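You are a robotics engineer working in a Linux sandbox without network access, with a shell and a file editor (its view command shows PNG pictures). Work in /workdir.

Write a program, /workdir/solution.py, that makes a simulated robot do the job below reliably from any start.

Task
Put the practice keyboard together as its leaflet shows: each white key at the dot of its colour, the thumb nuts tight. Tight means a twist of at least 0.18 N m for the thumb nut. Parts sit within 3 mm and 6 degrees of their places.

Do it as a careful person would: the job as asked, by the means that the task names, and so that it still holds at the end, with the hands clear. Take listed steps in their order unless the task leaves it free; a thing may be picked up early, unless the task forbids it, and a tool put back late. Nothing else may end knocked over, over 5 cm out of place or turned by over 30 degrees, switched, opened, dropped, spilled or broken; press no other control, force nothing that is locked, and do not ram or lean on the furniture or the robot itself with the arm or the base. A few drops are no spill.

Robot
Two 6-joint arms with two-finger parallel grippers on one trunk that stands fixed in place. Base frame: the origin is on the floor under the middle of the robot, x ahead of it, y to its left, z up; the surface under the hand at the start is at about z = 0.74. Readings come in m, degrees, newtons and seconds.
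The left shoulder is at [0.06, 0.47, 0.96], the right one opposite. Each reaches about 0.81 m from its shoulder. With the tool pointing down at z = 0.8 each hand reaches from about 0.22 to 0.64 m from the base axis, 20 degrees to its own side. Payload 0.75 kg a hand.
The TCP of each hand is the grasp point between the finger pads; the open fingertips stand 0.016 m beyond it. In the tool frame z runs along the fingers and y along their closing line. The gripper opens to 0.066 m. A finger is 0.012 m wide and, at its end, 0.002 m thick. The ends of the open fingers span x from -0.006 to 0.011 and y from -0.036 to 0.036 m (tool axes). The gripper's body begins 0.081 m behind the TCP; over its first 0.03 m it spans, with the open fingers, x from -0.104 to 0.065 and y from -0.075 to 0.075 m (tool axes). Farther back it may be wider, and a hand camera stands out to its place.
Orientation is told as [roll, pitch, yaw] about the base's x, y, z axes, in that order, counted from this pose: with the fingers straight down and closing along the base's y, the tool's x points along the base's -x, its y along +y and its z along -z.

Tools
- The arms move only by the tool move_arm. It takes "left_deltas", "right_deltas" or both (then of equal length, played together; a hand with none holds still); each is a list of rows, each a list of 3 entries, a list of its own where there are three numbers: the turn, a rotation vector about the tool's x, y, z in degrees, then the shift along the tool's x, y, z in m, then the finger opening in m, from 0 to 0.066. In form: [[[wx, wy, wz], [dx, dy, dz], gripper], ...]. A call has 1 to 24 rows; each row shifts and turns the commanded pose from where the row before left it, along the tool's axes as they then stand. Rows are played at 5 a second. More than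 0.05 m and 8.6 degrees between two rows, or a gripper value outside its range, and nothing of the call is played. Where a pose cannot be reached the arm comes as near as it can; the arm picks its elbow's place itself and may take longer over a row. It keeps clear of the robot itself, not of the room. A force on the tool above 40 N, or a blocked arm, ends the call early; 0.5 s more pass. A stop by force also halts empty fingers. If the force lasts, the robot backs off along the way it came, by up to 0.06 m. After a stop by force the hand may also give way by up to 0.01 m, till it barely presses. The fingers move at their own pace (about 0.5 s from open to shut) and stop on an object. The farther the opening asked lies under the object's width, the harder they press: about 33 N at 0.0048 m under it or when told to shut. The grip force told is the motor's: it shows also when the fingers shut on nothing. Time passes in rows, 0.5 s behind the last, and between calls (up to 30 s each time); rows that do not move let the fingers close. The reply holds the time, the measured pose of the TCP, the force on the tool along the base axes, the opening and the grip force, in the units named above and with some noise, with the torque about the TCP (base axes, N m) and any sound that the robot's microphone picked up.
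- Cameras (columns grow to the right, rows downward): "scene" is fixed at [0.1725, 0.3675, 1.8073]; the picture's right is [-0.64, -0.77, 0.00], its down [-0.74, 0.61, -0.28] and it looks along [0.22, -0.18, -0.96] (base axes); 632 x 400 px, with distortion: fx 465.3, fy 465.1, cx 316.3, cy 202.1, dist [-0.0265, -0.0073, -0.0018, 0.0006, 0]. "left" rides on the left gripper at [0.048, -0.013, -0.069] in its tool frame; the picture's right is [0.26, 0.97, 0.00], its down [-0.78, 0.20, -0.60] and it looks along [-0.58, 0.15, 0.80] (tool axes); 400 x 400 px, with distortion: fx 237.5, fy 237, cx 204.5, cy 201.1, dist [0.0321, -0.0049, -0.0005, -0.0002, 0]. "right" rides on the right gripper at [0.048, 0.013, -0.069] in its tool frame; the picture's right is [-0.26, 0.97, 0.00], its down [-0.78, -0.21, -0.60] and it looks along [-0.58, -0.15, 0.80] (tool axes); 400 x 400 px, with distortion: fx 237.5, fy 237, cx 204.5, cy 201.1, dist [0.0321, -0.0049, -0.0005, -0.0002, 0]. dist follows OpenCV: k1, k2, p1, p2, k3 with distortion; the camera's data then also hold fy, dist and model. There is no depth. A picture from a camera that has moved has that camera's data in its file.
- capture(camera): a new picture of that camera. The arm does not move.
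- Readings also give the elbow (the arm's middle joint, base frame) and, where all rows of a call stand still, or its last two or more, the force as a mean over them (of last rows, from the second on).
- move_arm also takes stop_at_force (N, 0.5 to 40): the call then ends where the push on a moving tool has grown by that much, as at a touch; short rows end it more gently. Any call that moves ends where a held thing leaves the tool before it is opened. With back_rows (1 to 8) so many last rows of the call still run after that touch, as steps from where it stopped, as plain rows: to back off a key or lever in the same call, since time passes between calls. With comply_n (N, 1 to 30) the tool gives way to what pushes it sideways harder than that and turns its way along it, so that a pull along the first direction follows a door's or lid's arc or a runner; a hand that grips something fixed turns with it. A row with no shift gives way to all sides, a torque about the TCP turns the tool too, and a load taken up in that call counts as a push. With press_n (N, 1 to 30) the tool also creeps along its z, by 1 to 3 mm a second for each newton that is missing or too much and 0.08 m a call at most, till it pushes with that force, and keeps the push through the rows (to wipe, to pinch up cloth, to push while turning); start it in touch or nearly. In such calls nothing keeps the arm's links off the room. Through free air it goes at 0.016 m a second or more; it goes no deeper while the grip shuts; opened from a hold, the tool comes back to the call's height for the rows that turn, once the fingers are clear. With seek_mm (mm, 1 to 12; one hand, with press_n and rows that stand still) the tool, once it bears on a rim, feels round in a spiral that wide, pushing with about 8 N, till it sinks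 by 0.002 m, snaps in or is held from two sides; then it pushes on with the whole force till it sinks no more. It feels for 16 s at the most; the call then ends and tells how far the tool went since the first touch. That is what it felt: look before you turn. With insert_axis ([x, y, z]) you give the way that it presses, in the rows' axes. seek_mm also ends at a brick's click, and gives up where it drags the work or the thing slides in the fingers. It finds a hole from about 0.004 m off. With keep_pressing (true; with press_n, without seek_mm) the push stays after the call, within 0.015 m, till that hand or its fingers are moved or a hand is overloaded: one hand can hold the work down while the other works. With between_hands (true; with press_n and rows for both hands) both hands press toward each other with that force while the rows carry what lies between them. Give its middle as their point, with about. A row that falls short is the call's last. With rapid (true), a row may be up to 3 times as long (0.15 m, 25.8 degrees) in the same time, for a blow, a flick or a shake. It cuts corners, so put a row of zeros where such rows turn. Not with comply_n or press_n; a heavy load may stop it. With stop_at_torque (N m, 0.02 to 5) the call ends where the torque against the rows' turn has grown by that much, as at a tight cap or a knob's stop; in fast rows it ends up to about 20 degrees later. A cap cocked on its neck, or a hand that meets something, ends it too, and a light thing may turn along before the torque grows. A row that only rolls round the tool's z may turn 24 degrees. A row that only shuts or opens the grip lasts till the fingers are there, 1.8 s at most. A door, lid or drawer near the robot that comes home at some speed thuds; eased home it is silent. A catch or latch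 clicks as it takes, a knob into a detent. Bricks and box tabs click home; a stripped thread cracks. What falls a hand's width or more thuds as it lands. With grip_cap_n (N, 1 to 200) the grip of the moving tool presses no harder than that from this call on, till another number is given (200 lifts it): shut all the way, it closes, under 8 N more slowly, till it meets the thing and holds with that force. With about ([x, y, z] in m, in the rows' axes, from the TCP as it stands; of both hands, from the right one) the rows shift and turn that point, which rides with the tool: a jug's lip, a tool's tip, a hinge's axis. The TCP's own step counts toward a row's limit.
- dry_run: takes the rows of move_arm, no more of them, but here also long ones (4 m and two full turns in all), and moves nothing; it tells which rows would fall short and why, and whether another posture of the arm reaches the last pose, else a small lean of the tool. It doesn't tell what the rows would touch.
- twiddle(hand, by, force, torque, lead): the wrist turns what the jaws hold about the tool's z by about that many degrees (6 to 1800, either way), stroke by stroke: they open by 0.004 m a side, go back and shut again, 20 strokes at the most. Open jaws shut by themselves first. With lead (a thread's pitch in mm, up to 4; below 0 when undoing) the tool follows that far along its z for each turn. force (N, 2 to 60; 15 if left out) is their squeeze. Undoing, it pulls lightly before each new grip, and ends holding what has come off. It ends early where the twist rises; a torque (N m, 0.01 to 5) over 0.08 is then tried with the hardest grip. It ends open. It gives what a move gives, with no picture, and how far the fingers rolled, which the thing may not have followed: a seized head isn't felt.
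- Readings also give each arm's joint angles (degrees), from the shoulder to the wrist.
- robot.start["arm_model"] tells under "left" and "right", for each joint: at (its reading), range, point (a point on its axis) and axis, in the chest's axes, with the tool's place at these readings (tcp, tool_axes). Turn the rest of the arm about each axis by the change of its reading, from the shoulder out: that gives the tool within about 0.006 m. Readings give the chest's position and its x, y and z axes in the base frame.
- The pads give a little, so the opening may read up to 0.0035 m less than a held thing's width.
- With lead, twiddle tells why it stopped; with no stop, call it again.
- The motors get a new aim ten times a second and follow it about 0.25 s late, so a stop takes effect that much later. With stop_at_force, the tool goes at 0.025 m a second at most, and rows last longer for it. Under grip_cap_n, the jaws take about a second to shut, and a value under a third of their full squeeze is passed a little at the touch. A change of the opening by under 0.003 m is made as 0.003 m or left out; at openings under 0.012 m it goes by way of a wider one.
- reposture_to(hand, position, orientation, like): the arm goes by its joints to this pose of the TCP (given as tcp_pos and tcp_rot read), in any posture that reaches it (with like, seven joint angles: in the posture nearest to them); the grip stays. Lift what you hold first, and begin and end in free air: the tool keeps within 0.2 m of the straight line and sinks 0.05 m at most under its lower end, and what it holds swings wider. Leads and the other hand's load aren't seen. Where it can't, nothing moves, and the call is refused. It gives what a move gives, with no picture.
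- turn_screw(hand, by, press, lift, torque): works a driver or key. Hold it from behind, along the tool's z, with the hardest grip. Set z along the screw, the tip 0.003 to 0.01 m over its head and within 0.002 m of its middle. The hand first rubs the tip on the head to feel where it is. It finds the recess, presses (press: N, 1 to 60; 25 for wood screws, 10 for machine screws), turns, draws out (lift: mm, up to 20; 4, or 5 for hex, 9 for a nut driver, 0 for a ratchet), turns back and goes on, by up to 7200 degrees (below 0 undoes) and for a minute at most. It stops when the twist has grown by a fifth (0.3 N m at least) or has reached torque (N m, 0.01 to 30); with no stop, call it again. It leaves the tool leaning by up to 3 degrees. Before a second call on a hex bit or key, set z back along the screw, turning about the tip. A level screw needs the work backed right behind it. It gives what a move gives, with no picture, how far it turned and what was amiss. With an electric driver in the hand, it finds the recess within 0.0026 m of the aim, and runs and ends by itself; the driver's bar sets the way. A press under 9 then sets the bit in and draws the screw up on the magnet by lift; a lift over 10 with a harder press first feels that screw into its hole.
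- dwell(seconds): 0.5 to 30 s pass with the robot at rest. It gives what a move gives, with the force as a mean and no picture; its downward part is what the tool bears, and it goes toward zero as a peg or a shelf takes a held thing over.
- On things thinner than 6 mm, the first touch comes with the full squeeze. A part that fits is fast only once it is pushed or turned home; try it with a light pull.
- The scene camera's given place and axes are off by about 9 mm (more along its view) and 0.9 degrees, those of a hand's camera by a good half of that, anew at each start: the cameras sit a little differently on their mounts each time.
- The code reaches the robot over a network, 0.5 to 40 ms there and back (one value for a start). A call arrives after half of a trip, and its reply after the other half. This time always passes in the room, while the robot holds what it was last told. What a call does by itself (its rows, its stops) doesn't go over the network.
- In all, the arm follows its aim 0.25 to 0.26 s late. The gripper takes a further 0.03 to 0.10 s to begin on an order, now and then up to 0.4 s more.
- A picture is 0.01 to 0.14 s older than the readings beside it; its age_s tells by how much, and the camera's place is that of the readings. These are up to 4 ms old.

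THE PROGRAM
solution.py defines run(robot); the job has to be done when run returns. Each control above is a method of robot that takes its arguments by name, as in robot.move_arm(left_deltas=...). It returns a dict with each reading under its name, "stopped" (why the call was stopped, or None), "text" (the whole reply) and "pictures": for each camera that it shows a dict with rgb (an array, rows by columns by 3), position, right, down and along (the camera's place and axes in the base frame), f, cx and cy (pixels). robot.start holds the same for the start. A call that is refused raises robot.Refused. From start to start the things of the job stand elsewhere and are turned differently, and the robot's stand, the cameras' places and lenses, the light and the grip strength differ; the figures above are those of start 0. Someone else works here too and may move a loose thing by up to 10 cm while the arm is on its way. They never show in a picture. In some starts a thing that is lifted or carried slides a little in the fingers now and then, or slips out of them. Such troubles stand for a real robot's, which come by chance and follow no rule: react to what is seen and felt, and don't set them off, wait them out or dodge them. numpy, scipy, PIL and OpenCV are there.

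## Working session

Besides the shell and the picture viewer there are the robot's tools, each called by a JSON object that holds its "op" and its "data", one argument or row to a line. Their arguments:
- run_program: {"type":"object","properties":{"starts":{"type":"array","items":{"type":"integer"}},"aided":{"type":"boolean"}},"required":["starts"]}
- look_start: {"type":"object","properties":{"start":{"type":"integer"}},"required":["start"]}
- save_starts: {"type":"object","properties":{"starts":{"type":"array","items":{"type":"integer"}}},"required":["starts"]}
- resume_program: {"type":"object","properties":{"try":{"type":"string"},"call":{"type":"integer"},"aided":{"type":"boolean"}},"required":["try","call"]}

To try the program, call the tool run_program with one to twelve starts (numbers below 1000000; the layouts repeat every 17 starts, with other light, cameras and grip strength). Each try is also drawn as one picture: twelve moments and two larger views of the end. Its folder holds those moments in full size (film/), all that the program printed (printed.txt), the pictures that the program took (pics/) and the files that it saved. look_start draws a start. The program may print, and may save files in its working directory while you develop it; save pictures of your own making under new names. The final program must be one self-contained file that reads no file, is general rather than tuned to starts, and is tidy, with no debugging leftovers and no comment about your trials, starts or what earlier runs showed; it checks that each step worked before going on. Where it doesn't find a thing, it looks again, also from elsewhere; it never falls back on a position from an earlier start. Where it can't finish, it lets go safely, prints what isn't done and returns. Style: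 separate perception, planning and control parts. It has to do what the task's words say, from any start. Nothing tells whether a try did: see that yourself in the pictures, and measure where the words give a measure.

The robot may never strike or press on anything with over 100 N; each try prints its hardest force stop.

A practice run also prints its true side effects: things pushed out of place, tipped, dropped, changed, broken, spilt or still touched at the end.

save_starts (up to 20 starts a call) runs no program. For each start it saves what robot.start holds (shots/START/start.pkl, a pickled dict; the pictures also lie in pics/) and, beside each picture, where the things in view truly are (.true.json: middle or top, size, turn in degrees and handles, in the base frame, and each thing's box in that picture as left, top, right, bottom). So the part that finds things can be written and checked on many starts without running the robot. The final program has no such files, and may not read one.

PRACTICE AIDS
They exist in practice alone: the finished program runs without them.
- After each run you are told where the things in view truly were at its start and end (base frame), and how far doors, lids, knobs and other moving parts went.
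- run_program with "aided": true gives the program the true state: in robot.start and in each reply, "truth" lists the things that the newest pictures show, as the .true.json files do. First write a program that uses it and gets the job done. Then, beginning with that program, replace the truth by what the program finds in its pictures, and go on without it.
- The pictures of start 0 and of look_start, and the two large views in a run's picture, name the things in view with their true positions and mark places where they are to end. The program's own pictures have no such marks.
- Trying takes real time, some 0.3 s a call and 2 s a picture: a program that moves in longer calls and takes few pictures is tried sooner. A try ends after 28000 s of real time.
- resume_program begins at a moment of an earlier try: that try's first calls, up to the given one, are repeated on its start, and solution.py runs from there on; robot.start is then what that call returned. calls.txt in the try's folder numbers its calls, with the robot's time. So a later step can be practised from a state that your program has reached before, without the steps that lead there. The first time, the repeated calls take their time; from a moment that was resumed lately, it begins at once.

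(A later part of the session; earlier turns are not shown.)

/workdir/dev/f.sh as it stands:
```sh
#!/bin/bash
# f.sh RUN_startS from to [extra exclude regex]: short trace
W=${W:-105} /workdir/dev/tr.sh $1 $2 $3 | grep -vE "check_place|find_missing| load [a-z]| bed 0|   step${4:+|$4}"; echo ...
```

```bash
cd /workdir; W=125 dev/f.sh 048_start737 870 1050 "nudge" | cut -c1-130 | head -150; cat src/70_arm.py
```

```text
870 1668s   turn 37 0.0 -0.01 25.0 [1.6 1.  1. ]
871 1669s   turn 37 0.0 -0.01 25.0 [2.5 0.5 1. ]
872 1671s   turn 37 0.0 -0.06 25.0 [ 2.5 -0.7  1.3]
873 1674s   turn 37 0.0 0.02 25.0 [ 2.2 -2.   1.2]
876 1683s v280 nut 0.54 all 0.68 (50.4 -98.0 71.9 | -0.0 -0.0 0.0)
876 1683s stroke 0.0 gap 3.36 2.06
877 1692s   turn 37 0.0 -0.06 24.7 [1.3 0.8 1. ]
878 1694s   turn 37 0.0 -0.11 24.7 [2.3 0.3 0.7]
879 1696s   turn 37 0.0 -0.01 24.7 [ 2.7 -0.9  0.8]
880 1699s   turn 37 0.0 0.01 24.4 [ 2.  -2.   0.8]
883 1707s v281 nut 0.56 all 0.68 (50.3 -98.0 71.6 | -0.0 -0.0 0.0)
883 1707s stroke 0.0 gap 3.08 1.66
884 1716s   turn 37 0.0 -0.01 24.4 [2.  1.2 1.6]
885 1718s   turn 37 0.0 -0.1 24.4 [2.9 0.6 1.8]
886 1720s   turn 37 0.0 -0.11 24.4 [ 3.2 -0.7  1.6]
887 1723s   turn 37 0.0 -0.05 24.4 [ 2.8 -1.8  1.7]
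890 1732s v282 nut 0.57 all 0.69 (50.5 -98.0 71.0 | -0.0 -0.0 0.0)
890 1732s stroke 0.0 gap 2.53 1.27
891 1741s   turn 37 0.0 0.03 24.7 [1.3 0.1 0.5]
892 1743s   turn 37 0.0 -0.11 24.7 [ 1.7 -0.6  0.6]
893 1744s   turn 37 -0.0 -0.05 24.7 [ 2.1 -1.1  0.5]
894 1748s   turn 37 0.03 0.02 24.7 [ 1.6 -1.7  0.6]
897 1756s v283 nut 0.55 all 0.71 (50.2 -98.1 70.9 | -0.1 -0.0 0.0)
897 1756s stroke 0.03 gap 2.35 0.87
898 1765s   turn 37 -0.01 -0.03 25.0 [2.3 1.4 0.6]
899 1767s   turn 37 0.02 -0.02 25.0 [3.3 0.3 0.7]
900 1769s   turn 37 -0.01 -0.05 25.0 [ 3.4 -0.9  1. ]
901 1772s   turn 37 0.14 0.13 25.0 [ 3.  -1.8  1. ]
904 1780s v284 nut 0.53 all 0.68 (50.2 -98.1 70.4 | -0.0 -0.0 0.0)
904 1780s stroke 0.14 gap 1.95 0.48
905 1788s   turn 22 -0.06 -0.08 25.0 [0.5 1.  0.4]
906 1789s   turn 4 0.01 -0.0 25.0 [0.7 1.  0.5]
907 1790s   turn 4 0.03 0.02 25.0 [0.8 0.7 0.6]
908 1791s   turn 4 0.03 0.0 25.0 [0.9 0.8 0.6]
909 1792s   turn 4 0.02 -0.0 25.0 [0.9 0.6 0.6]
910 1793s   turn 4 -0.03 -0.05 25.0 [1.3 0.9 0.6]
911 1794s   turn 4 0.15 0.12 25.0 [1.4 0.8 0.5]
912 1795s   turn 4 0.01 -0.02 25.0 [1.4 0.7 0.5]
913 1796s   turn 4 0.15 0.12 25.0 [1.5 0.6 0.6]
915 1800s v285 nut 0.53 all 0.66 (50.1 -98.2 70.0 | -0.0 -0.0 0.0)
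915 1800s stroke 0.15 gap 1.49 0.33
916 1808s   turn 22 0.07 0.05 24.7 [1.5 0.9 1.1]
917 1809s   turn 4 0.05 0.04 24.7 [1.6 0.8 1.1]
918 1810s   turn 4 0.11 0.1 24.7 [1.7 0.9 1. ]
919 1811s   turn 4 0.06 0.03 24.7 [1.8 0.7 1. ]
920 1812s   turn 4 -0.0 -0.03 24.7 [2.  0.6 1. ]
921 1813s   turn 4 -0.0 -0.03 24.7 [2.2 0.6 1.1]
922 1814s   turn 4 0.08 0.05 24.7 [2.2 0.5 1.1]
923 1815s   turn 4 0.05 0.03 24.7 [2.2 0.4 0.8]
924 1816s   turn 4 -0.01 -0.04 24.7 [2.3 0.2 0.9]
926 1820s v286 nut 0.51 all 0.66 (50.1 -98.1 69.9 | -0.0 -0.0 0.0)
926 1820s stroke 0.11 gap 1.4 0.18
927 1829s   turn 37 0.03 0.0 24.4 [1.6 1.  1.2]
928 1831s   turn 37 0.03 -0.01 24.7 [ 1.1 -1.1  0.8]
929 1833s   turn 37 0.28 0.24 24.7 [ 0.7 -1.3  0.6]
930 1834s   turn 4 0.35 0.34 24.7 [ 0.2 -1.3  0.7]
931 1835s   turn 4 0.22 0.21 25.0 [-0.4 -1.1  0.9]
932 1836s   turn 4 0.24 0.23 25.0 [-1.1 -0.9  0.7]
933 1837s   turn 4 0.14 0.13 25.0 [-0.6 -0.7  0.7]
934 1838s   turn 4 0.2 0.19 25.0 [ 0.1 -0.8  0.5]
935 1839s   turn 4 0.06 0.05 24.7 [ 0.9 -0.8  0.8]
936 1840s   turn 4 0.32 0.31 24.4 [ 0.7 -0.9  0.8]
939 1849s v287 nut 0.48 all 0.66 (50.1 -98.1 69.8 | -0.0 -0.0 0.0)
939 1849s stroke 0.35 gap 1.29 -0.21
940 1857s   turn 22 0.24 0.23 24.7 [ 2.1 -1.6 -0.1]
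941 1858s   turn 4 0.33 0.32 24.7 [ 2.  -1.7 -0.1]
942 1859s   turn 4 0.26 0.25 25.0 [ 2.  -1.6 -0. ]
943 1860s   turn 4 0.2 0.18 25.0 [ 1.9 -2.  -0.2]
944 1860s   turn 4 0.17 0.15 25.2 [ 1.7 -2.3  0.1]
945 1862s   turn 4 0.11 0.09 25.0 [ 1.6 -2.2 -0.1]
946 1862s   turn 4 0.04 0.02 24.7 [ 1.4 -2.5 -0. ]
947 1863s   turn 4 0.26 0.23 24.7 [ 1.4 -2.2 -0. ]
948 1864s   turn 4 0.31 0.29 24.7 [ 1.2 -2.6  0. ]
948 1864s HITCH tighten the hand does not get round the nut
952 1875s v288 check_bed True (450.8 52.8 751.5 | 0.0 -0.0 2.3)
952 1875s SCREW right (1.9 0.0 18.8 | 180.0 30.0 0.0) 296 152
955 1886s v289 nut 0.72 all 0.74 (50.3 -98.0 70.0 | -0.0 -0.0 0.0)
955 1886s HITCH tighten the fingers do not get down to the nut
961 1902s v290 check_bed True (450.6 53.0 751.5 | 0.0 -0.0 2.3)
961 1902s SCREW right (1.9 0.0 18.8 | 180.0 30.0 0.0) 296 152
964 1914s v291 nut 0.69 all 0.73 (50.3 -98.0 69.9 | -0.1 -0.0 0.0)
964 1914s HITCH tighten the fingers do not get down to the nut
969 1930s v292 check_bed True (450.6 53.0 751.5 | 0.0 -0.0 2.3)
969 1930s SCREW right (1.9 0.0 18.8 | 180.0 30.0 0.0) 296 152
972 1941s v293 nut 0.68 all 0.74 (50.2 -97.9 69.8 | -0.0 -0.0 0.0)
972 1941s HITCH tighten the fingers do not get down to the nut
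978 1958s v294 check_bed True (450.2 53.4 751.5 | 0.0 -0.0 2.3)
978 1958s SCREW right (1.9 0.0 18.8 | 180.0 30.0 0.0) 296 152
981 1970s v295 nut 0.73 all 0.76 (50.2 -97.9 70.0 | -0.1 -0.0 0.0)
981 1970s HITCH tighten the fingers do not get down to the nut
987 1987s v296 check_bed True (450.6 53.2 751.5 | 0.0 -0.0 2.3)
987 1987s SCREW right (1.9 0.0 18.8 | 180.0 30.0 0.0) 296 152
990 1998s v297 nut 0.72 all 0.73 (50.2 -98.0 69.9 | -0.0 -0.0 0.0)
990 1998s HITCH tighten the fingers do not get down to the nut
996 2016s v298 check_bed True (450.5 52.9 751.5 | 0.0 -0.0 2.3)
996 2016s SCREW right (1.9 0.0 18.8 | 180.0 30.0 0.0) 296 152
999 2027s v299 nut 0.74 all 0.75 (50.3 -97.9 69.9 | -0.1 0.0 0.0)
1000 2035s HITCH tighten the fingers do not get down to the nut
1005 2046s v300 check_bed True (450.6 52.9 751.5 | 0.0 -0.0 2.3)
1005 2046s SCREW right (1.9 0.0 18.8 | 180.0 30.0 0.0) 296 152
1008 2057s v301 nut 0.76 all 0.76 (50.3 -97.9 70.0 | -0.0 -0.0 0.0)
1008 2057s HITCH tighten the fingers do not get down to the nut
1013 2074s v302 check_bed True (450.7 53.2 751.5 | 0.0 -0.0 2.3)
1013 2074s SCREW right (1.9 0.0 18.8 | 180.0 30.0 0.0) 296 152
1016 2085s v303 nut 0.70 all 0.75 (50.3 -97.9 69.9 | -0.1 -0.0 0.0)
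1016 2085s HITCH tighten the fingers do not get down to the nut
1022 2102s v304 check_bed True (450.8 53.2 751.5 | 0.0 -0.0 2.4)
1022 2102s SCREW right (1.9 0.0 18.8 | 180.0 30.0 0.0) 296 152
1025 2113s v305 nut 0.68 all 0.73 (50.3 -97.9 69.9 | -0.0 0.0 0.0)
1025 2113s HITCH tighten the fingers do not get down to the nut
1030 2129s v306 check_bed True (450.7 53.2 751.5 | 0.0 -0.0 2.3)
1030 2129s SCREW right (1.9 0.0 18.8 | 180.0 30.0 0.0) 296 152
1033 2141s v307 nut 0.72 all 0.74 (50.4 -97.8 69.7 | -0.0 -0.0 0.0)
1034 2148s HITCH tighten the fingers do not get down to the nut
1039 2158s v308 check_bed True (450.3 53.3 751.5 | 0.0 -0.0 2.4)
1039 2158s SCREW right (1.9 0.0 18.8 | 180.0 30.0 0.0) 296 152
1042 2170s v309 nut 0.77 all 0.75 (50.2 -97.9 69.8 | -0.0 -0.0 0.0)
1042 2170s HITCH tighten the fingers do not get down to the nut
1048 2187s v310 check_bed True (450.8 53.2 751.5 | 0.0 -0.0 2.4)
1050 2191s v311 check_bed True (450.8 53.0 751.5 | 0.0 -0.0 2.3)
...
# ======================================================================
# Control: moving a soft, sticky arm precisely
# ======================================================================

class Servo:
    """Keeps track of the aim that an arm's motors follow, and learns how far the joints lag behind it."""

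    # Each joint's usual lag in degrees: by the arm's weight, by friction, and by friction under that weight.
    USUAL = np.array([(0, 0.16, 0), (-1.51, 0.33, 0.85), (-0.26, 0.36, 0),
                      (-0.39, 0.14, 0), (-0.16, 0.2, 0), (0, 0.18, 0)])
    SCATTER = np.array([0.07, 0.22, 0.35, 0.14, 0.28, 0.19])
    AIM_SPREAD = np.array([8, 8, 8, DEG, DEG, DEG])

    def __init__(self, kinematics, joints):
        self.kinematics, self.weights = kinematics, self.USUAL.copy()
        self.doubt = np.diag(np.r_[np.zeros(6), 0.05 + 0.1 * np.abs(self.USUAL).ravel()] ** 2)
        self.aim, self.pivot, self.surprised = None, None, False
        self.restart(kinematics.forward(joints))

    def restart(self, aim):
        """Takes the aim to be about at this pose."""
        self.aim, self.pivot = aim, shift(*aim[:3, 3])
        self.doubt = block_diag(np.diag(self.AIM_SPREAD ** 2), self.doubt[6:, 6:])

    def rows(self, start, end):
        """Turns and shifts, as finely as the robot takes them, that bring the aim from one posture to another."""
        twist = to_twist(inverse(self.aim) @ self.kinematics.forward(end))
        if np.linalg.norm(twist[:3]) > 49 or np.linalg.norm(twist[3:]) > 8.4 * DEG:
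            return self.rows(start, (start + end) / 2) + self.rows((start + end) / 2, end)
        way, turn = twist[:3].round(1), (twist[3:] / DEG).round(1)
        self.aim = rigid(self.aim @ from_twist(np.r_[way, turn * DEG]))
        return [[turn.tolist(), (way / 1000).tolist()]]

    def _nudged(self, joints):
        return [self.kinematics.forward(joints + nudge) for nudge in 1e-3 * np.eye(6)]

    def _causes(self, joints, step):
        heights = [apply(tool, (0, 0, -100))[2] for tool in [self.kinematics.forward(joints)] + self._nudged(joints)]
        levers = (heights[0] - heights[1:]) / (1, 0.5, 0.3, 0.1, 0.1, 1)
        way = np.clip(step / (0.05 * DEG), -1, 1)
        return np.column_stack([levers, way, way * np.abs(levers)])

    def lead(self, joints, step):
        """How far ahead of the joints the aim has to be for them to make a step."""
        return (self._causes(joints, step) * self.weights).sum(1) * DEG

    def learn(self, joints, step, miss):
        """A Kalman update of the aim and of the lags, from how far a free move fell short of some joint angles."""
        back = inverse(self.kinematics.forward(joints)) @ self.pivot
        jacobian = np.column_stack([to_twist(inverse(self.pivot) @ tool @ back) for tool in self._nudged(joints)]) * 1e3
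        design = np.hstack([np.linalg.pinv(jacobian) / DEG, block_diag(*self._causes(joints, step))])
        spread = design @ self.doubt @ design.T + np.diag(self.SCATTER ** 2)
        self.surprised = miss @ np.linalg.solve(spread, miss) > 45 * DEG ** 2
        if not self.surprised:
            gain = np.linalg.solve(spread, design @ self.doubt).T
            change = gain @ miss / DEG
            self.doubt -= gain @ spread @ gain.T
            self.doubt[:6, :6] += np.diag((self.AIM_SPREAD / 100) ** 2)
            self.weights += change[6:].reshape(self.weights.shape)
            self.aim = self.pivot @ from_twist(-change[:6]) @ inverse(self.pivot) @ self.aim


class Arm:
    """Moves one arm by its joints, leading each by as much as its friction holds it back."""

    def __init__(self, robot, side):
        self.robot, self.side = robot, side
        self.kinematics = Kinematics(robot.start["arm_model"][side], robot.start["chest position"])
        self.correction = np.eye(4)
        self.opening = self.last_opening = WIDE_OPEN
        self._read(robot.start)
        self.command, self.servo = self.joints.copy(), Servo(self.kinematics, self.joints)
        camera = View.told_pose(robot.start["pictures"][side])
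        self.kinematics.told_mount = inverse(self.kinematics.forward(self.joints)) @ camera
        cast = View(robot.start["pictures"][side], self.kinematics, self.joints, None).finger_colour()
        self.gain = np.float32((1, 1, 0.96) / cast)
        self.held, self.hold, self.errand = None, None, None
        self.mishaps = collections.Counter()

    def _read(self, reply):
        self.reply = reply
        rotation = Rotation.from_euler("xyz", reply[self.side + "_tcp_rot"], degrees=True).as_matrix()
        told = pose(rotation, 1000 * np.array(reply[self.side + "_tcp_pos"])) @ FINGERS_DOWN
        coarse = np.delete(reply[self.side + "_joint angles"], 2) * self.kinematics.signs * DEG
        fine = self.kinematics.backward(told)
        self.joints = fine if fine is not None and np.abs(fine - coarse).max() < DEG else coarse
        self.width = 1000 * reply[self.side + "_grip_width"]

    @property
    def tool(self):
        return self.correction @ self.kinematics.tool(self.joints)

    @property
    def holding(self):
        return self.held is not None and self.width > 6

    @property
    def twist(self):
        """The torque in N m against a clockwise roll of the hand, with the wrist's own friction."""
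        return -np.dot(self.reply[self.side + "_wrist_torque"], self.kinematics.forward(self.joints)[:3, 2])

    def solve(self, tool):
        return self.kinematics.joints(inverse(self.correction) @ tool)

    def _send(self, commands):
        moves = [] if commands and self.opening == self.last_opening else [[[0, 0, 0], [0, 0, 0]]]
        for command in commands:
            moves += self.servo.rows(self.command, command)
            self.command = command
        rows, self.last_opening = [move + [self.opening / 1000] for move in moves], self.opening
        for first in range(0, len(rows), 24):
            self._read(self.robot.move_arm(**{self.side + "_deltas": rows[first:first + 24]}))
            if self.reply["stopped"] or "out of reach" in self.reply["text"]:
                self.command = self.joints.copy()
                self.servo.restart(self.kinematics.forward(self.joints))
                return False
        return True

    def follow(self, path, touching=False):
        """Goes through joint readings, one a row. Returns whether nothing stopped it."""
        steps = np.diff([self.joints, *path], axis=0)
        leads = np.array([self.servo.lead(joints, step) for joints, step in zip(path, steps)])
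        if not self._send([self.joints + leads[0]] + list(path + leads)):
            return False
        if not touching:
            self.servo.learn(path[-1], steps[-1], wrap(path[-1] - self.joints))
        return True

    def steer(self, tools, touching=False):
        """Goes through tool poses, one a row, but more slowly where the elbow has far to go."""
        path = [self.solve(tool) for tool in tools]
        if any(joints is None for joints in path) or np.abs(np.diff([self.joints, *path], axis=0)).max() > 40 * DEG:
            return False
        legs = [np.linspace(a, b, 2 + int(abs(b - a)[2] / (4 * DEG)))[1:] for a, b in zip([self.joints, *path], path)]
        return self.follow(list(np.concatenate(legs)), touching)

    def sweep(self, *stations):
        """Goes smoothly through stations in joint space."""
        path = np.concatenate([np.linspace(a, b, 12) for a, b in zip([self.joints, *stations], stations)])
        tools = [self.kinematics.forward(joints) for joints in path]
        twists = np.array([to_twist(inverse(a) @ b) for a, b in zip(tools, tools[1:])])
        rows = np.max([np.linalg.norm(twists[:, :3], axis=1) / 36, np.linalg.norm(twists[:, 3:], axis=1) / (7.5 * DEG),
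                       np.abs(np.diff(path[:, 2])) / (10 * DEG)], 0)
        progress = np.r_[0, np.cumsum(rows + 1e-9)]
        pace = np.cumsum(np.r_[0.4, np.ones(int(progress[-1])), 0.5, 0.15])
        marks = pace / pace[-1] * progress[-1]
        arrived = self.follow(list(np.column_stack([np.interp(marks, progress, column) for column in path.T])))
        if self.servo.surprised:
            self.servo.restart(self.servo.aim)
        return arrived

    def glide(self, tool, step=12.0, touching=False):
        """Goes straight to a tool pose, in rows of about `step` mm that get shorter toward the end."""
        start = self.tool
        twist = to_twist(inverse(start) @ tool)
        count = int(max(np.linalg.norm(twist[:3]) / step, np.linalg.norm(twist[3:]) / (4 * DEG)) * 1.4) + 1
        return self.steer([blend(start, tool, 1 - (1 - k / count) ** 1.6) for k in range(1, count + 1)], touching)

    def miss(self, tool):
        """The way from the fingertips to where they would be at this tool pose."""
        return apply(tool, (0, 0, FINGER_TIP)) - apply(self.tool, (0, 0, FINGER_TIP))

    @property
    def scatter(self):
        """By about how many mm the hand's height is a matter of chance; the more, the straighter the elbow."""
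        return np.interp(self.joints[2] / DEG, (34, 60), (3.6, 1.0))

    def held_up(self, tool):
        """Whether the hand stands so much higher than a tool pose that something must be in its way."""
        return self.miss(tool)[2] < -2 - 1.5 * self.scatter

    def near(self, tool, sideways, times=1.0):
        return np.linalg.norm(self.miss(tool) / (sideways, sideways, 1.5 + self.scatter / 2)) < times

    def settle(self, tool, sideways, step=8.0):
        """Goes to a tool pose, and tries again if it comes to rest too far off. Returns whether it is about there."""
        for _ in range(3):
            if not self.glide(tool, step) or self.miss(tool)[2] < -9:
                return False
            if self.near(tool, sideways):
                break
        return self.near(tool, sideways, 2.5)

    def descend(self, tool, height):
        """Goes down to a tool pose from a height over it in short steps, but stops where something bears the hand."""
        for up in np.arange(height, -1, -7):
            if not self.glide(shift(z=up) @ tool, 4 + 8 * (up == height), True) or self.held_up(shift(z=up + 3) @ tool):
                break

    def lift(self, height, step=12.0):
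        """Goes straight up, and in toward the shoulder where the reach ends."""
        start = self.tool
        straight = next((up for up in np.arange(height, 0, -5) if self.solve(shift(z=up) @ start) is not None), 0)
        if straight > 0:
            self.glide(shift(z=straight) @ start, step)
        if straight < height:
            self.sweep(raised(self.kinematics, self.joints, height - straight))

    def grip(self, opening):
        self.opening = float(np.clip(opening, 0, WIDE_OPEN))
        self._send([])

    def travel(self, joints, ceiling):
        """Goes to a far posture, over everything that is lower than the ceiling."""
        load = apply(self.hold, self.held.shape.corners) if self.held else np.zeros((0, 3))
        self.correction = np.eye(4)
        return self.sweep(*way_over(self.kinematics, self.joints, joints, load, ceiling))

    def picture(self):
        """A new view of this hand's camera. If the arm has crept on since its last move, it is read anew first."""
        picture = self.robot.capture(camera=self.side)["pictures"][self.side]
        expected = self.kinematics.forward(self.joints) @ self.kinematics.told_mount
        if np.linalg.norm((View.told_pose(picture) - expected)[:3, 3]) > 4:
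            trace("CREPT", (View.told_pose(picture) - expected)[:3, 3].round(1))
            self._send([])
            picture = self.robot.capture(camera=self.side)["pictures"][self.side]
        view = View(picture, self.kinematics, self.joints, self.gain)
        view.pose = self.correction @ view.pose
        view.hide_fingers(self.width)
        return view

    def trust(self, view):
        """Takes the hand to be where the fit of its newest view says."""
        self.correction = view.pose @ inverse(self.kinematics.camera(view.joints))

    @property
    def parked(self):
        return self.kinematics.backward(shift(330, 0.9 * self.kinematics.shoulder[1], 1010) @ FINGERS_DOWN)
```

```bash
cd /workdir; cat src/55_grasp.py
```

```text
# ======================================================================
# Planning: grasps, and which hand takes a part where
# ======================================================================

# The tool's pose in the part's frame, the width between the pads, and what speaks against it in the air and at a seat.
Grasp = collections.namedtuple("Grasp", "tool width strain awkwardness")
# What speaks against each of some grasps for one arm, and at which of a part's like poses it is best made.
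Access = collections.namedtuple("Access", "arm options costs places askew", defaults=[False])
# One arm takes a part, seen as lying at `start`, and brings it to `goal`, which is its seat if `final`.
Move = collections.namedtuple("Move", "cost arm part grasp start goal final")
# One arm turns a nut on its stud clockwise, from a first angle to a last.
Stroke = collections.namedtuple("Stroke", "cost arm grasp first last")
LEANS, NUT_LEANS = (-30, -15, 0, 12, 24, 35), (0, 10, 18, 26, 35, 43, -18, -30, -42)
# Ways (roll, aside, up) to come at a lying part: square, rolled, and also off its middle where there is little room.
PICKS = ([(0, 0, 0)], [(roll, 0, 0) for roll in range(-42, 43, 7)],
         list(itertools.product(range(-26, 27, 13), (0, 3.5, -3.5), (0, 4))))
# For each kind of long part: the places along it where it may be held, its width there and the fingertips' height.
HOLDS = {"key": ((68, 84, 136, 148, 193), 13, 8), "sharp": ((15, 36, 99, 145), 12.5, 9),
         "cheek": ((70, 88, 108, 130, 140, 161), 24.8, 25), "rail": ((30, 55, 75, 111, 147, 167, 192), 23.8, 4)}
MEETING_POINT = (400, 0, 930)


def tool_at(x, tip, lean, turn):
    """The tool with its fingertips' lowest corner at height `tip`, its wrist leaning by `lean` degrees toward -x."""
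    tip += 5 * abs(math.sin(lean * DEG))
    return shift(x, 0, tip) @ turn_y(-lean * DEG) @ turn_z(turn) @ FINGERS_DOWN @ shift(-PAD_MIDDLE, 0, -FINGER[0, 0])


def nut_grasps():
    return [Grasp(shift(z=9.5) @ turn_y(-lean * DEG) @ turn_z(np.pi) @ FINGERS_DOWN @ shift(-PAD_MIDDLE, 0, -9),
                  26, 0.0, abs(lean) / 20 + (lean < 0)) for lean in NUT_LEANS]


def upright_grasps(name):
    """Those are cheap that lie near the part's middle and let the camera see a hole."""
    shape = SHAPES[name]
    holes = ((shape.low + shape.high) / 2)[shape.material == MATERIAL["hole"], 0]
    places, width, tip = HOLDS[Part(name).kind]
    found = []
    for x, lean, side in itertools.product(places, LEANS, (1, -1)):
        ahead = side * (holes[name == "cheek":] - x) * math.cos(lean * DEG)
        awkwardness = 3 * (not ((ahead > 12) & (ahead < 44)).any()) + (side * lean - 20) ** 2 / 2500
        # A cheek that is pushed down far from its stud cocks on it.
        awkwardness += (name == "cheek") * max(0.0, abs(x - holes[1]) - 16) / 3
        found.append(Grasp(tool_at(x, tip, lean, np.pi * (side > 0)), width,
                           ((x - shape.middle[0]) / 60) ** 2, awkwardness))
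    return found


def toppled_grasps(name, quarters):
    shape = SHAPES[name]
    rest, body = lying(shape, quarters), shape.high[0] - shape.low[0]
    width = body[2] if quarters % 2 else 13 if name in NOTES else body[1]
    tip = apply(rest, (0, 0, body[2] / 2))[2] - 3.5
    return [Grasp(inverse(rest) @ tool_at(shape.middle[0] + x, tip, lean, turn),
                  width, ((x - 12) / 40) ** 2 + abs(lean) / 40, 0.0)
            for x, lean, turn in itertools.product((-15, 10, 35, 60), (-25, 0, 25), (0, np.pi))]


@functools.lru_cache(maxsize=None)
def grasps(name, quarters=0):
    """The ways to hold a part from above, when it is rolled about its length by so many quarter turns."""
    if name == "nut":
        return nut_grasps()
    return toppled_grasps(name, quarters) if quarters else upright_grasps(name)


def symmetries(name):
    """The turns that leave a part as it was."""
    if name == "nut":
        return [turn_z(angle * DEG) for angle in range(0, 360, 15)]
    return [np.eye(4)] + [end_for_end(SHAPES[name])] * (name == "rail")


def stretch(kinematics, tool, rise):
    """What speaks against a tool pose near the end of an arm's reach; infinite where it can't work there."""
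    joints = kinematics.joints(tool, 2.5)
    if joints is None or kinematics.joints(backed_off(tool, rise), 0.5) is None:
        return np.inf
    # The robot keeps the hand off its trunk by its own readings.
    if tool[0, 3] < 380 and TRUNK.gaps(apply(kinematics.forward(joints), hand_points(44)[0])).min() < 12:
        return np.inf
    span = np.linalg.norm(wrist_of(tool) - kinematics.shoulder)
    return (max(0.0, span - 540) / 22) ** 2 + span / 1000


def access(arm, options, places, things=(), floor=None, gap=3, rise=45.0):
    """An arm's access to a part, given its like poses with a penalty for each, and the things around it."""
    costs = np.zeros((len(places), len(options)))
    for (row, (place, penalty)), (column, grasp) in itertools.product(enumerate(places), enumerate(options)):
        cost = penalty + arm.mishaps[id(grasp)] / 2 + stretch(arm.kinematics, place @ grasp.tool, rise)
        if cost < np.inf:
            clear = hand_room(place @ grasp.tool, grasp.width + 2 * gap, things, floor)
            cost += np.inf if clear < -0.5 else max(0.0, 3 - clear) / 3
        costs[row, column] = cost
    return Access(arm, options, costs.min(0), [places[row][0] for row in costs.argmin(0)])


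def resting_access(arm, bench, part, place, twists=PICKS[0]):
    """Access to a part that lies at a place, with the hand rolled, set aside and raised in one of some ways."""
    middle, quarters = shift(*part.shape.middle), quarter_turns(place)
    side_up = middle @ turn_x(-quarters * np.pi / 2)
    places = [(place @ turn @ side_up @ turn_x(roll * DEG) @ shift(0, aside, up) @ inverse(side_up),
               abs(roll) / 10 + (abs(aside) + up) / 2)
              for turn in symmetries(part.name)[:1 if quarters else None] for roll, aside, up in twists]
    askew = twists is not PICKS[0]
    found = access(arm, grasps(part.name, quarters), places, bench.apart_from(part), bench.floor, 3 + askew)
    return found._replace(askew=askew)


def least_cost(start):
    return (start.costs + [grasp.strain for grasp in start.options]).min()


def picking_accesses(arms, bench, parts):
    """The arms' accesses to those of some loose parts that they can take, askew only if need be; the easiest first."""
    for twists in PICKS[:1 if parts and parts[0].kind == "nut" else None]:
        found = [(part, resting_access(arm, bench, part, part.pose, twists)) for part in parts for arm in arms]
        found = [(part, start) for part, start in found if start.costs.min() < np.inf]
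        if found:
            return sorted(found, key=lambda entry: least_cost(entry[1]))
    return []


def seat_access(arm, bench, step):
    """Fingers have to stay above the white keys, so a part may have to be let go a little over its seat."""
    drop = {"cheek": 5.5, "rail": 0.0, "nut": THREAD_LENGTH}.get(step.name, 11.5)
    rise = step.pins[0][2] - step.seat[2, 3] - drop + 15
    places = [(bench.bed.pose @ shift(z=drop) @ step.seat @ turn, 0) for turn in symmetries(step.name)]
    things = [thing for thing in bench.things if thing.name != step.name or thing in bench.fitted]
    return access(arm, grasps(step.name, 0), places, things, None, 2, rise)


def best_move(part, start, goal, final=False):
    """The cheapest grasp that suits two accesses of one arm."""
    costs = start.costs + goal.costs + [grasp.strain + final * grasp.awkwardness for grasp in start.options]
    best = costs.argmin()
    return Move(costs[best], start.arm, part, start.options[best], start.places[best], goal.places[best], final)


def cheapest(options):
    return min((option for option in options if option.cost < np.inf), key=lambda option: option.cost, default=None)


def free_places(bench, part, arms):
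    """Yields poses on the mat at which a part would lie clear of everything else, first those near all these arms."""
    along = unit(bench.mat[1] - bench.mat[0])
    grid = box_skin([*zip(bench.mat.min(0), bench.mat.max(0)), (bench.level, bench.level)], 10)
    distance = np.max([np.linalg.norm((grid - arm.kinematics.shoulder)[:, :2], axis=1) for arm in arms], 0)
    grid, distance = grid[distance < 750], distance[distance < 750]
    middle = part.shape.middle * (1, 1, 0)
    outline = box_skin([*part.shape.bounds.T[:2], (4, 4)], 14) - middle
    options = []
    for angle in math.atan2(along[1], along[0]) + np.arange(1 if part.kind == "nut" else 8) * np.pi / 4:
        points = grid[:, None] + apply(turn_z(angle), outline)
        clear = bench.inside_mat(points).min(1) + (4 if part.upright else -12)
        for thing in bench.apart_from(part):
            beyond = np.abs(apply(inverse(thing.pose), points) - thing.shape.middle) - thing.shape.size / 2
            clear = np.minimum(clear, np.linalg.norm(np.maximum(beyond, 0), axis=2).min(1))
        costs = np.maximum(distance, 500) / 30 - np.minimum(clear, 30) / 8
        options += [(costs[k], shift(*grid[k]) @ turn_z(angle)) for k in np.flatnonzero(clear > 11)]
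    frames = np.array([frame for _, frame in sorted(options, key=lambda option: option[0])])
    for _ in range(120):
        if len(frames):
            yield frames[0] @ shift(*-middle)
            frames = frames[np.abs((frames - frames[0])[:, :2] * (99, 99, 0, 1)).max((1, 2)) > 25]


def best_of_first(moves, count):
    return cheapest(itertools.islice((move for move in moves if move.cost < np.inf), count))


def setting_down(bench, part, start):
    """The move that lays a part down at any free place; None if there is none."""
    rest = lying(part.shape, quarter_turns(FINGERS_DOWN @ inverse(start.options[0].tool)))
    goals = (access(start.arm, start.options, [(place @ turn @ rest, 0) for turn in symmetries(part.name)],
                    bench.apart_from(part), bench.floor)
             for place in free_places(bench, part, [start.arm]))
    return best_of_first((best_move(part, start, goal) for goal in goals), 4)


def unloading_move(arm, bench):
    """The move that gets rid of what a hand holds: to a free place, or else back to where it came from."""
    taken = arm.errand
    move = setting_down(bench, arm.held, Access(arm, [taken.grasp], np.zeros(1), [taken.start]))
    return move or taken._replace(goal=taken.start)


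def relays(bench, part, start, seats):
    """Yields moves that lay a part down where an arm can take it on to its seat. A nut may stand on the rail."""
    ledges = [thing.pose @ shift(x, 0, RAIL_HEIGHT)
              for thing in bench.fitted if thing.kind == "rail" for x in (90, 132)]
    for place in itertools.chain(ledges, free_places(bench, part, [seat.arm for seat in seats])):
        rests = {seat.arm: resting_access(seat.arm, bench, part, place) for seat in seats}
        move = best_move(part, start, rests[start.arm])
        onward = min(best_move(part, rests[seat.arm], seat, True).cost for seat in seats)
        yield move._replace(cost=move.cost + onward + 1 + (place[2, 3] - bench.level) / 40)


def fitting_move(arms, bench, step, parts):
    """The move that brings one of some parts to the step's seat, or else to a place from which one can; or None."""
    seats = [seat_access(arm, bench, step) for arm in arms]
    starts = picking_accesses(arms, bench, [part for part in parts if part.upright])
    moves = [best_move(part, start, seats[arms.index(start.arm)], True) for part, start in starts if not start.askew]
    if starts and all(move.cost > 5 for move in moves) and min(seat.costs.min() for seat in seats) < np.inf:
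        moves += filter(None, [best_of_first(relays(bench, *starts[0], seats), 8)])
    return cheapest(moves)


def hands_apart(one, other):
    """The least distance between two hands that hold one part, with their fingers a little open."""
    points = [apply(grasp.tool, hand_points(round(grasp.width + 20))[0]) for grasp in (one, other)]
    return KDTree(points[0]).query(points[1])[0].min()


def offers(part, start):
    """Moves that hold a part out to the other hand, the best first. A toppled one is rolled half way on."""
    now, side, moves = quarter_turns(part.pose), np.sign(start.arm.kinematics.shoulder[1]), []
    for facing in [np.pi * (now * side < 0)] if now else [np.pi / 2, -np.pi / 2]:
        roll = turn_x((now - np.sign(now) / 2) * np.pi / 2)
        meeting = shift(*MEETING_POINT) @ turn_z(facing) @ roll @ shift(*-part.shape.middle)
        costs = start.costs + access(start.arm, start.options, [(meeting, 0)]).costs
        moves += [Move(cost + grasp.strain - side * wrist_of(meeting @ grasp.tool)[1] / 40,
                       start.arm, part, grasp, place, meeting, False)
                  for cost, grasp, place in zip(costs, start.options, start.places) if cost < np.inf]
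    return sorted(moves, key=lambda move: move.cost)


def passing_moves(arms, bench, step, parts):
    """Two moves by which a part goes from hand to hand, to be rolled toward upright or come within reach; or None."""
    seat_cost = {arm: seat_access(arm, bench, step).costs.min() for arm in arms}
    for part, start in picking_accesses(arms, bench, parts):
        taker, now = arms[start.arm is arms[0]], quarter_turns(part.pose)
        side = np.sign(taker.kinematics.shoulder[1])
        for offer in offers(part, start)[:4] if now or seat_cost[taker] < seat_cost[start.arm] else ():
            options = [grasp for grasp in grasps(part.name, now - int(np.sign(now)))
                       if side * wrist_of(offer.goal @ grasp.tool)[1] > 110 and hands_apart(offer.grasp, grasp) > 24]
            onward = options and setting_down(bench, part, access(taker, options, [(offer.goal, 0)]))
            if onward:
                return offer, onward
    return None


def tumbles(arm, bench, nut):
    """Yields moves that take an overturned nut, best by its rim, and set it down nearer to upright."""
    axis, others, knurl = nut.pose[:3, 2], bench.apart_from(nut), (0, 0, 8.7)
    bearings = math.atan2(axis[1], axis[0]) + np.arange(0, 360, 15) * DEG
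    places = [place @ turn_z(angle * DEG) for place in itertools.islice(free_places(bench, nut, [arm]), 0, 12, 3)
              for angle in range(0, 360, 45)]
    for lean in NUT_LEANS:
        tools = [shift(*apply(nut.pose, knurl)) @ turn_z(bearing) @ tool_at(0, -3.8, lean, np.pi)
                 for bearing in bearings]
        options = [Grasp(inverse(nut.pose) @ tool, 26, 8 * abs(tool[:3, 1] @ axis), 0.0) for tool in tools]
        start = access(arm, options, [(nut.pose, 0)], others, bench.floor)
        costs = start.costs + [grasp.strain for grasp in options]
        for index in np.argsort(costs)[:2] if costs.min() < np.inf else ():
            held = [Part("nut", tool_at(0, 0, new_lean, np.pi) @ inverse(options[index].tool))
                    for new_lean in NUT_LEANS]
            goals = [(place @ shift(*-part.middle[:2], 0.5 - part.lowest) @ part.pose,
                      math.acos(0.999 * part.pose[2, 2]) / (6 * DEG))
                     for place in places for part in sorted(held, key=lambda part: -part.pose[2, 2])[:3]]
            only = start._replace(options=[options[index]], costs=start.costs[[index]])
            yield best_move(nut, only, access(arm, only.options, goals, others, bench.floor))


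def clearing_move(arms, bench, wanted, within):
    """The move that takes away the nearest other loose part within a distance of some wanted ones; or None."""
    gaps = {part: room(apply(part.pose, part.shape.edge_point[::8]), wanted)
            for part in bench.loose if part.name != wanted[0].name}
    for other in sorted((part for part in gaps if gaps[part] < within), key=gaps.get):
        moves = [setting_down(bench, part, start) for part, start in picking_accesses(arms, bench, [other])]
        if any(moves):
            return cheapest(filter(None, moves))
    return None


def pushes(part):
    """Yields ways to push a part: a level frame at the spot that is pushed, and the poses that it goes through."""
    length = part.shape.size[0]
    for angle, most in itertools.product(np.arange(0, 360, 30 if part.kind == "nut" else 180) * DEG, (1, 0.65)):
        facing, shares = turn_z(heading(part.pose) + angle), np.linspace(0, most, 4)
        along = (facing if part.kind == "nut" else part.pose @ turn_z(angle))[:3, 0]
        end, pivot = part.middle - length / 2 * along, shift(*part.middle + 0.4 * length * along)
        yield shift(*end) @ facing, [shift(*45 * share * facing[:3, 0]) @ part.pose for share in shares]
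        for side in (1, -1) * (part.kind != "nut"):
            yield (shift(*end + 18 * along) @ facing @ turn_z(side * np.pi / 2) @ shift(-12),
                   [pivot @ turn_z(-side * share * 65 / length) @ inverse(pivot) @ part.pose for share in shares])


def shoves(arms, bench, part):
    """Yields moves that push a part with the shut fingers; those are cheap that leave it where it is easily taken."""
    others = bench.apart_from(part)
    for spot, stages in pushes(part):
        pushed = Part(part.name, stages[-1])
        off_the_mat = bench.inside_mat(pushed.middle) < min(10, bench.inside_mat(part.middle))
        if off_the_mat or buried(pushed, others) > buried(part, others):
            continue
        options = [Grasp(inverse(part.pose) @ spot @ turn_x(roll * DEG) @ tool_at(-14, -4, lean, turn),
                         0, abs(roll) / 20 + (lean < 0), 0.0)
                   for roll, lean, turn in itertools.product((0, 16, -16), (-34, -24, -12, 0, 14, 32), (0, np.pi))]
        moves = []
        for arm in arms:
            first, *later = [access(arm, options, [(stage, 0)], others, bench.floor, 0) for stage in stages]
            moves.append(best_move(part, first, later[-1]._replace(costs=sum(stage.costs for stage in later))))
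        if move := cheapest(moves):
            ease = min(resting_access(arm, bench, part, pushed.pose, PICKS[1][::2]).costs.min() for arm in arms)
            yield move._replace(cost=move.cost + 2 * min(ease, 8) - unit(part.middle - bench.bed.middle) @ spot[:3, 0])


def shoving_move(arms, bench, parts):
    return cheapest(move for part in parts for move in shoves(arms, bench, part))


def next_moves(arms, bench, step):
    """What to do next for a step: one move and None, or two moves with a change of hands between them.

    What lies on the step's seat or on top of other things is taken first.
    """
    parts, seated = bench.named(step.name), Part(step.name, bench.bed.pose @ step.seat)
    move = clearing_move(arms, bench, [seated], 3)
    for choice in filter(None, ([part for part in parts if bench.perched(part)], parts)):
        if not move:
            move = fitting_move(arms, bench, step, choice)
            if step.name == "nut":
                move = move or cheapest(move for nut in choice if not nut.upright
                                        for arm in arms for move in tumbles(arm, bench, nut))
            elif (not move or move.cost > 12) and (passing := passing_moves(arms, bench, step, choice)):
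                return passing
    return move or clearing_move(arms, bench, [seated] + parts, 16), None


def strokes(arm, bench, step, grasp):
    """Yields the strokes of up to half a turn that an arm can give a nut on its stud with one grasp."""
    things, run = [thing for thing in bench.things if thing.kind != "nut"], []
    for angle in np.arange(552, 0, -8) * DEG:
        tool = bench.bed.pose @ step.seat @ turn_z(angle) @ grasp.tool
        joints, cost = arm.kinematics.joints(tool), stretch(arm.kinematics, tool, 28)
        if cost == np.inf or hand_room(tool, grasp.width + 14, things) < 0 or joints[4] < 22 * DEG:
            run = []
            continue
        run = (run[-23:] if run and np.abs(joints - run[-1][1]).max() < 20 * DEG else []) + [(angle, joints, cost)]
        if len(run) > 5:
            _, postures, costs = map(np.array, zip(*run))
            straightness = max(0.0, 34 - postures[:, 2].min() / DEG) / 4
            yield Stroke(60 / len(run) + costs.mean() / 2 + straightness + grasp.awkwardness,
                         arm, grasp, run[0][0], angle)


def best_stroke(arms, bench, step):
    return cheapest(stroke for arm in arms for grasp in grasps("nut", 0) for stroke in strokes(arm, bench, step, grasp))
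```

```bash
cd /workdir; cat src/30_kinematics.py src/50_plan.py; cat dev/lib.py | head -80
```

```text
# ======================================================================
# The arms' geometry
# ======================================================================

UPPER_ARM, FOREARM, HAND = (59.55, 0.0, 300.0), 300.0, 199.7
FINGERS_DOWN = np.diag([-1.0, 1.0, -1.0, 1.0])
FINGER_TIP = 16.0
WIDE_OPEN = 66.0


def wrist_of(tool):
    return tool[:3, 3] - HAND * tool[:3, 2]


class Kinematics:
    """One arm's geometry, with the errors of its joint readings and of its camera's mount."""

    # Spread of the joints' offsets (degrees), of their sag (degrees per metre of lever) and of the mount (mm, degrees).
    ERROR_SPREAD = np.array([2.0] * 6 + [0.5] * 3 + [4, 4, 9, 0.6, 0.6, 0.6])
    LEAST_WRIST_BEND = 17 * DEG

    def __init__(self, model, chest):
        def real(name):
            return np.delete(np.array(model[name], float), 2, 0)

        self.shoulder = 1000 * (real("point")[1] + chest)
        self.signs = np.ones(6)
        self.signs[[0, 3, 5]] = np.sign(real("axis")[0, 2])
        self.limits = real("range") * DEG
        self.limits[4, 0] = self.LEAST_WRIST_BEND
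        self.errors = np.zeros(len(self.ERROR_SPREAD))
        self.told_mount = np.eye(4)

    def forward(self, joints):
        upper = shift(*self.shoulder) @ turn_z(joints[0]) @ turn_y(joints[1]) @ shift(*UPPER_ARM)
        wrist = upper @ turn_y(joints[2] - np.pi / 2) @ shift(FOREARM) @ turn_x(joints[3]) @ turn_y(joints[4])
        return wrist @ turn_x(joints[5]) @ shift(HAND) @ turn_y(np.pi / 2)

    def backward(self, tool):
        """The joint angles of a tool pose, elbow up; None beyond the stretched arm."""
        wrist = wrist_of(tool) - self.shoulder
        span, upper = math.hypot(*wrist), math.hypot(*UPPER_ARM)
        if not 50 < span < upper + FOREARM:
            return None
        waist, rise = math.atan2(wrist[1], wrist[0]), math.asin(wrist[2] / span)
        at_shoulder = math.acos((upper ** 2 + span ** 2 - FOREARM ** 2) / (2 * upper * span))
        slope = math.acos((FOREARM ** 2 + span ** 2 - upper ** 2) / (2 * FOREARM * span)) - rise
        shoulder = math.atan2(UPPER_ARM[2], UPPER_ARM[0]) - rise - at_shoulder
        rest = (turn_z(waist) @ turn_y(slope)).T @ tool @ turn_y(-np.pi / 2)
        return np.array([waist, shoulder, slope - shoulder + np.pi / 2, math.atan2(rest[1, 0], -rest[2, 0]),
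                         math.acos(min(1.0, rest[0, 0])), math.atan2(rest[0, 1], rest[0, 2])])

    def _misreading(self, joints):
        slope = joints[1] + joints[2] - np.pi / 2
        hand = 0.1 * math.cos(slope + joints[4])
        forearm = 0.45 * math.cos(slope) + hand
        sag = self.errors[6:9] * (0.8 * math.sin(joints[1] + 0.2) + forearm - 1, forearm - 0.3, hand)
        return (self.errors[:6] + (0, sag[0], sag[1], 0, sag[2], 0)) * DEG

    def tool(self, joints):
        """Where the tool truly is at these joint readings."""
        return self.forward(joints + self._misreading(joints))

    def joints(self, tool, margin=0.0):
        """The joint readings that truly give this tool pose, or None. The margin is in degrees."""
        joints = self.backward(tool)
        if joints is None:
            return None
        joints = joints - self._misreading(joints - self._misreading(joints))
        room = np.minimum(joints - self.limits[:, 0], self.limits[:, 1] - joints) / DEG
        wanted = np.array([2, 1.2, 18, 2, 2, 1.5]) + margin * np.array([1, 1, 2, 1, 1, 1])
        return joints if (room > wanted).all() else None

    @property
    def mount(self):
        return self.told_mount @ from_twist(self.errors[9:] * (1, 1, 1, DEG, DEG, DEG))

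    def camera(self, joints):
        return self.tool(joints) @ self.mount


# ======================================================================
# Planning: room to move, and places to look from
# ======================================================================

TRUNK = Shape([box("anything", (100, 166), (-800, 800), (700, 866))])
HIGH_ENOUGH = 108.0
PIN_ROWS = np.array([(x, y, top - down) for x, top in ((BALANCE_X, BALANCE_TOP), (GUIDE_X, GUIDE_TOP))
                     for y in np.linspace(PIN_Y[0], PIN_Y[-1], 45) for down in (1, 8)])


def vantages(kinematics, target, level, distances):
    """Yields (joints, direction of view) for hand poses from which the camera sees a target well."""
    aim = kinematics.mount @ turn_x(12 * DEG)
    points, _ = hand_points(WIDE_OPEN)
    for yaw, pitch, roll in itertools.product(range(0, 360, 30), (-15, 5, 25), (-20, 0, 20)):
        turn = turn_z(yaw * DEG) @ turn_y(pitch * DEG) @ turn_x(roll * DEG) @ FINGERS_DOWN
        extent = apply(turn, points)
        for distance in distances:
            tool = shift(*(target - apply(turn @ aim, (0, 0, distance)))) @ turn
            low, high = extent.min(0) + tool[:3, 3], extent.max(0) + tool[:3, 3]
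            joints = kinematics.joints(tool, 5)
            if joints is not None and low[2] > level + HIGH_ENOUGH + 35 * (low[0] < 200) and high[0] < 690:
                yield joints, (turn @ aim)[:3, 2]


def best_vantage(kinematics, now, target, level, distances, used=()):
    """The joints for a steep look at a target, near the present ones and unlike the directions already used."""
    def cost(option):
        joints, direction = option
        likeness = sum(max(0.0, 0.5 - np.linalg.norm(direction - other)) for other in used)
        return 4 * (1 + direction[2]) + 0.5 * direction[1] + 0.15 * np.abs(joints - now).max() + 3 * likeness

    return min(vantages(kinematics, target, level, distances), key=cost, default=(None, None))


def varied_vantages(kinematics, targets, level, count):
    """Joints for looks at targets from postures that differ as much as possible."""
    options = [joints for target in targets for joints, direction in vantages(kinematics, target, level, (210, 290))
               if direction[2] < -0.62]
    chosen = options[:1]
    while 0 < len(chosen) < min(count, len(options)):
        apart = (np.array(options)[:, None] - chosen) * (3, 1.5, 1, 1.5, 1.5, 0.5)
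        chosen.append(options[np.linalg.norm(apart, axis=2).min(1).argmax()])
    return sorted(chosen, key=lambda joints: joints[5])


def room(points, things, spare=0.0):
    """The least distance from points, less what each should have to spare, to things and the trunk."""
    spare = np.broadcast_to(spare, len(points))
    least = (TRUNK.gaps(points) - spare).min()
    for thing in things:
        local = apply(inverse(thing.pose), points)
        near = (np.abs(local - thing.shape.middle) < thing.shape.size / 2 + 16).all(1)
        if near.any():
            least = min(least, (thing.shape.gaps(local[near]) - spare[near]).min())
    return least


def hand_room(tool, opening, things, floor=None):
    """The room that the hand has among things and, if its height at given points is told, over a floor."""
    points, spare = hand_points(round(opening))
    points = apply(tool, points)
    pin_rows = [apply(inverse(tool) @ thing.pose, PIN_ROWS) for thing in things if thing.name == "bed"]
    rooms = [room(points, things, spare)] + [finger_gaps(row, opening).min() - 3 for row in pin_rows]
    return min(rooms + [(points[:, 2] - floor(points) - spare).min() if floor else np.inf])


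def backed_off(tool, distance):
    """A tool pose taken back as nearly upward as the plane of its fingers allows."""
    return shift(*distance * unit(UP - tool[2, 1] * tool[:3, 1])) @ tool


def raised(kinematics, joints, height):
    """Joints that hold the hand so much higher, drawn in toward the shoulder as far as that needs."""
    tool = shift(z=height) @ kinematics.tool(joints)
    inward = unit((kinematics.shoulder - wrist_of(tool)) * (1, 1, 0))
    options = (kinematics.joints(shift(*inward * draw) @ tool) for draw in range(0, 200, 10))
    return next((option for option in options if option is not None), joints)


def above(kinematics, tool, height):
    """Joints that hold the hand at a height over a tool pose; None if that pose is out of reach."""
    joints = kinematics.joints(tool)
    return None if joints is None else raised(kinematics, joints, height)


def circling(rows):
    """For each row of a searching move, the share of the way done and a point of one round that ends in the middle."""
    shares = np.arange(1, rows + 1) / rows
    return zip(shares, np.column_stack([np.cos(8 * shares), np.sin(8 * shares)]) * (shares < 0.85)[:, None])


def crisscross(rows, bearing):
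    """For each row of a searching move, the share of the way done and a point of strokes through the middle."""
    shares = np.arange(1, rows + 1) / rows
    ways = np.column_stack([np.cos(bearing + np.pi * shares), np.sin(bearing + np.pi * shares)])
    return zip(shares, ways * np.sin(6 * np.pi * shares)[:, None])


def wiggle(rows):
    """For each row of a searching move, the share of the way done and a point of a circling that swells and fades."""
    shares = np.arange(1, rows + 1) / rows
    sways = np.column_stack([np.cos(5 * np.pi * shares), np.sin(5 * np.pi * shares)])
    return zip(shares, sways * np.interp(shares, (0, 0.2, 0.5, 0.8, 0.95), (0, 0.3, 1, 1, 0))[:, None])


def way_over(kinematics, start, end, load, ceiling):
    """Stations in joint space between two postures that keep the hand, and its load's points, above a ceiling."""
    points = np.vstack([hand_points(WIDE_OPEN)[0][::3], load])

    def lack(joints):
        spots = apply(kinematics.tool(joints), points)
        return (np.where(spots[:, 0] < 185, TRUNK.bounds[1, 2] + 15, ceiling) - spots[:, 2]).max()

    for extra in range(0, 150, 15):
        stations = [raised(kinematics, joints, max(lack(joints) + extra, 0)) for joints in (start, end)]
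        if max(lack(joints) for joints in np.linspace(*stations, 12)) < 6:
            break
    return stations + [end]

# loads the program's sections + drawing helpers for offline work
import os; os.environ['OPENBLAS_NUM_THREADS']='1'
import sys,glob,json,time,pickle; sys.path.insert(0,'/workdir/dev')
from v import sheet,load
for f in sorted(glob.glob('/workdir/src/*.py')): exec(compile(open(f).read(),f,'exec'))
np.set_printoptions(precision=2,suppress=True,linewidth=200)
exec(open('/workdir/dev/draw.py').read())
def survey_data(run):
    D=load(run)
    class R: start=D['start']
    A={s:Arm(R,s) for s in('left','right')};V=[]
    for e in D['log']:
        v=View(e['p'],A[e['side']].kinematics,e['q'],A[e['side']].gain);v.hide_fingers(66,16);v.tag=e['tag'];v.side=e['side'];V.append(v)
    return A,V
def truth(s): return json.load(open(f'/workdir/shots/{s%17}/pics/000_scene.true.json'))['things']
VERB=int(os.environ.get('VERB',0))
def trace(*a):
    if VERB: print(*a)
def compare(parts,s):
    T=truth(s);out=[]
    for p in parts:
        c=[t for t in T if p.name in t['name'].split()]
        if not c: out.append(f'{p.name}{p.middle.round()}');continue
        t=min(c,key=lambda t:np.linalg.norm(np.array(t['centre'])*1000-p.middle));d=p.middle-np.array(t['centre'])*1000
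        out.append('%s %.0f,%.0f,%.0f/%.0f'%(p.name,*d,wrap(heading(p.pose)-(t['yaw']+90*(p.name!='rail'))*DEG)/DEG)+('' if p.pose[2,2]>.998 else ' T%.0f'%np.degrees(np.arccos(p.pose[2,2]))))
    print(len(parts),'; '.join(out))
def surveyed(s):
    A,V=survey_data(f'006_start{s}');(A['left'].gain[:],A['right'].gain[:]),el,er,C,P=pickle.load(open(f'/tmp/s1_{s}.pkl','rb'));A['left'].kinematics.errors=el;A['right'].kinematics.errors=er
    for v,(T,l) in zip(V,C): v.pose=T;v.locked=l;v.hide_fingers(66)
    return A,V,[Part(*p) for p in P]
PAL=np.array([(120,120,120),(40,70,130),(120,60,20),(230,190,110),(255,255,255),(0,0,0),(0,200,0),(255,0,0),(255,255,0)],float)
def topimg(top): return (np.einsum('kij,kc->ijc',np.array([top.odds[n] for n in SURFACES]),PAL)+60*~top.seen[...,None]).astype(np.uint8)
def logged(run):
    out={}
    with open(glob.glob(f'/workdir/runs/{run}*/views.pkl')[0] if '_' not in run else f'/workdir/runs/{run}/views.pkl','rb') as f:
        while True:
            try: d=pickle.load(f)
            except EOFError: return out
            out[d['n']]=d
def revive(d):
    v=View.__new__(View);v.__dict__.update(d['v']);v.rgb=cv2.imdecode(d['png'],1);v.free=np.unpackbits(d['free']).reshape(400,400)
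    v.kinematics=Kinematics.__new__(Kinematics);v.kinematics.__dict__.update(d['kin']);return v,[Part(*b) for b in d['bodies']]
def state(path):
    D=pickle.load(open('/workdir/runs/'+path,'rb'))
    class R: start=pickle.load(open('/workdir/shots/0/start.pkl','rb'));Refused=KeyError
    job=Assembly(R);b=job.bench
    for a,(k,d) in zip(job.arms,D['arms']): a.kinematics.__dict__.update(k);d.pop('servo',0);a.__dict__.update(d)
    b.bed=Part('bed',D['bed']);b.mat=D['mat'];b.loose=[Part(*p) for p in D['loose']];b.step_of={Part(*p):STEPS[k] for p,k in zip(D['fitted'],D.get('steps',range(17)))};return job
def states(run): return sorted(int(f.split('_')[-1][:-4]) for f in glob.glob(f'/workdir/runs/{run}/state_*.pkl'))
```

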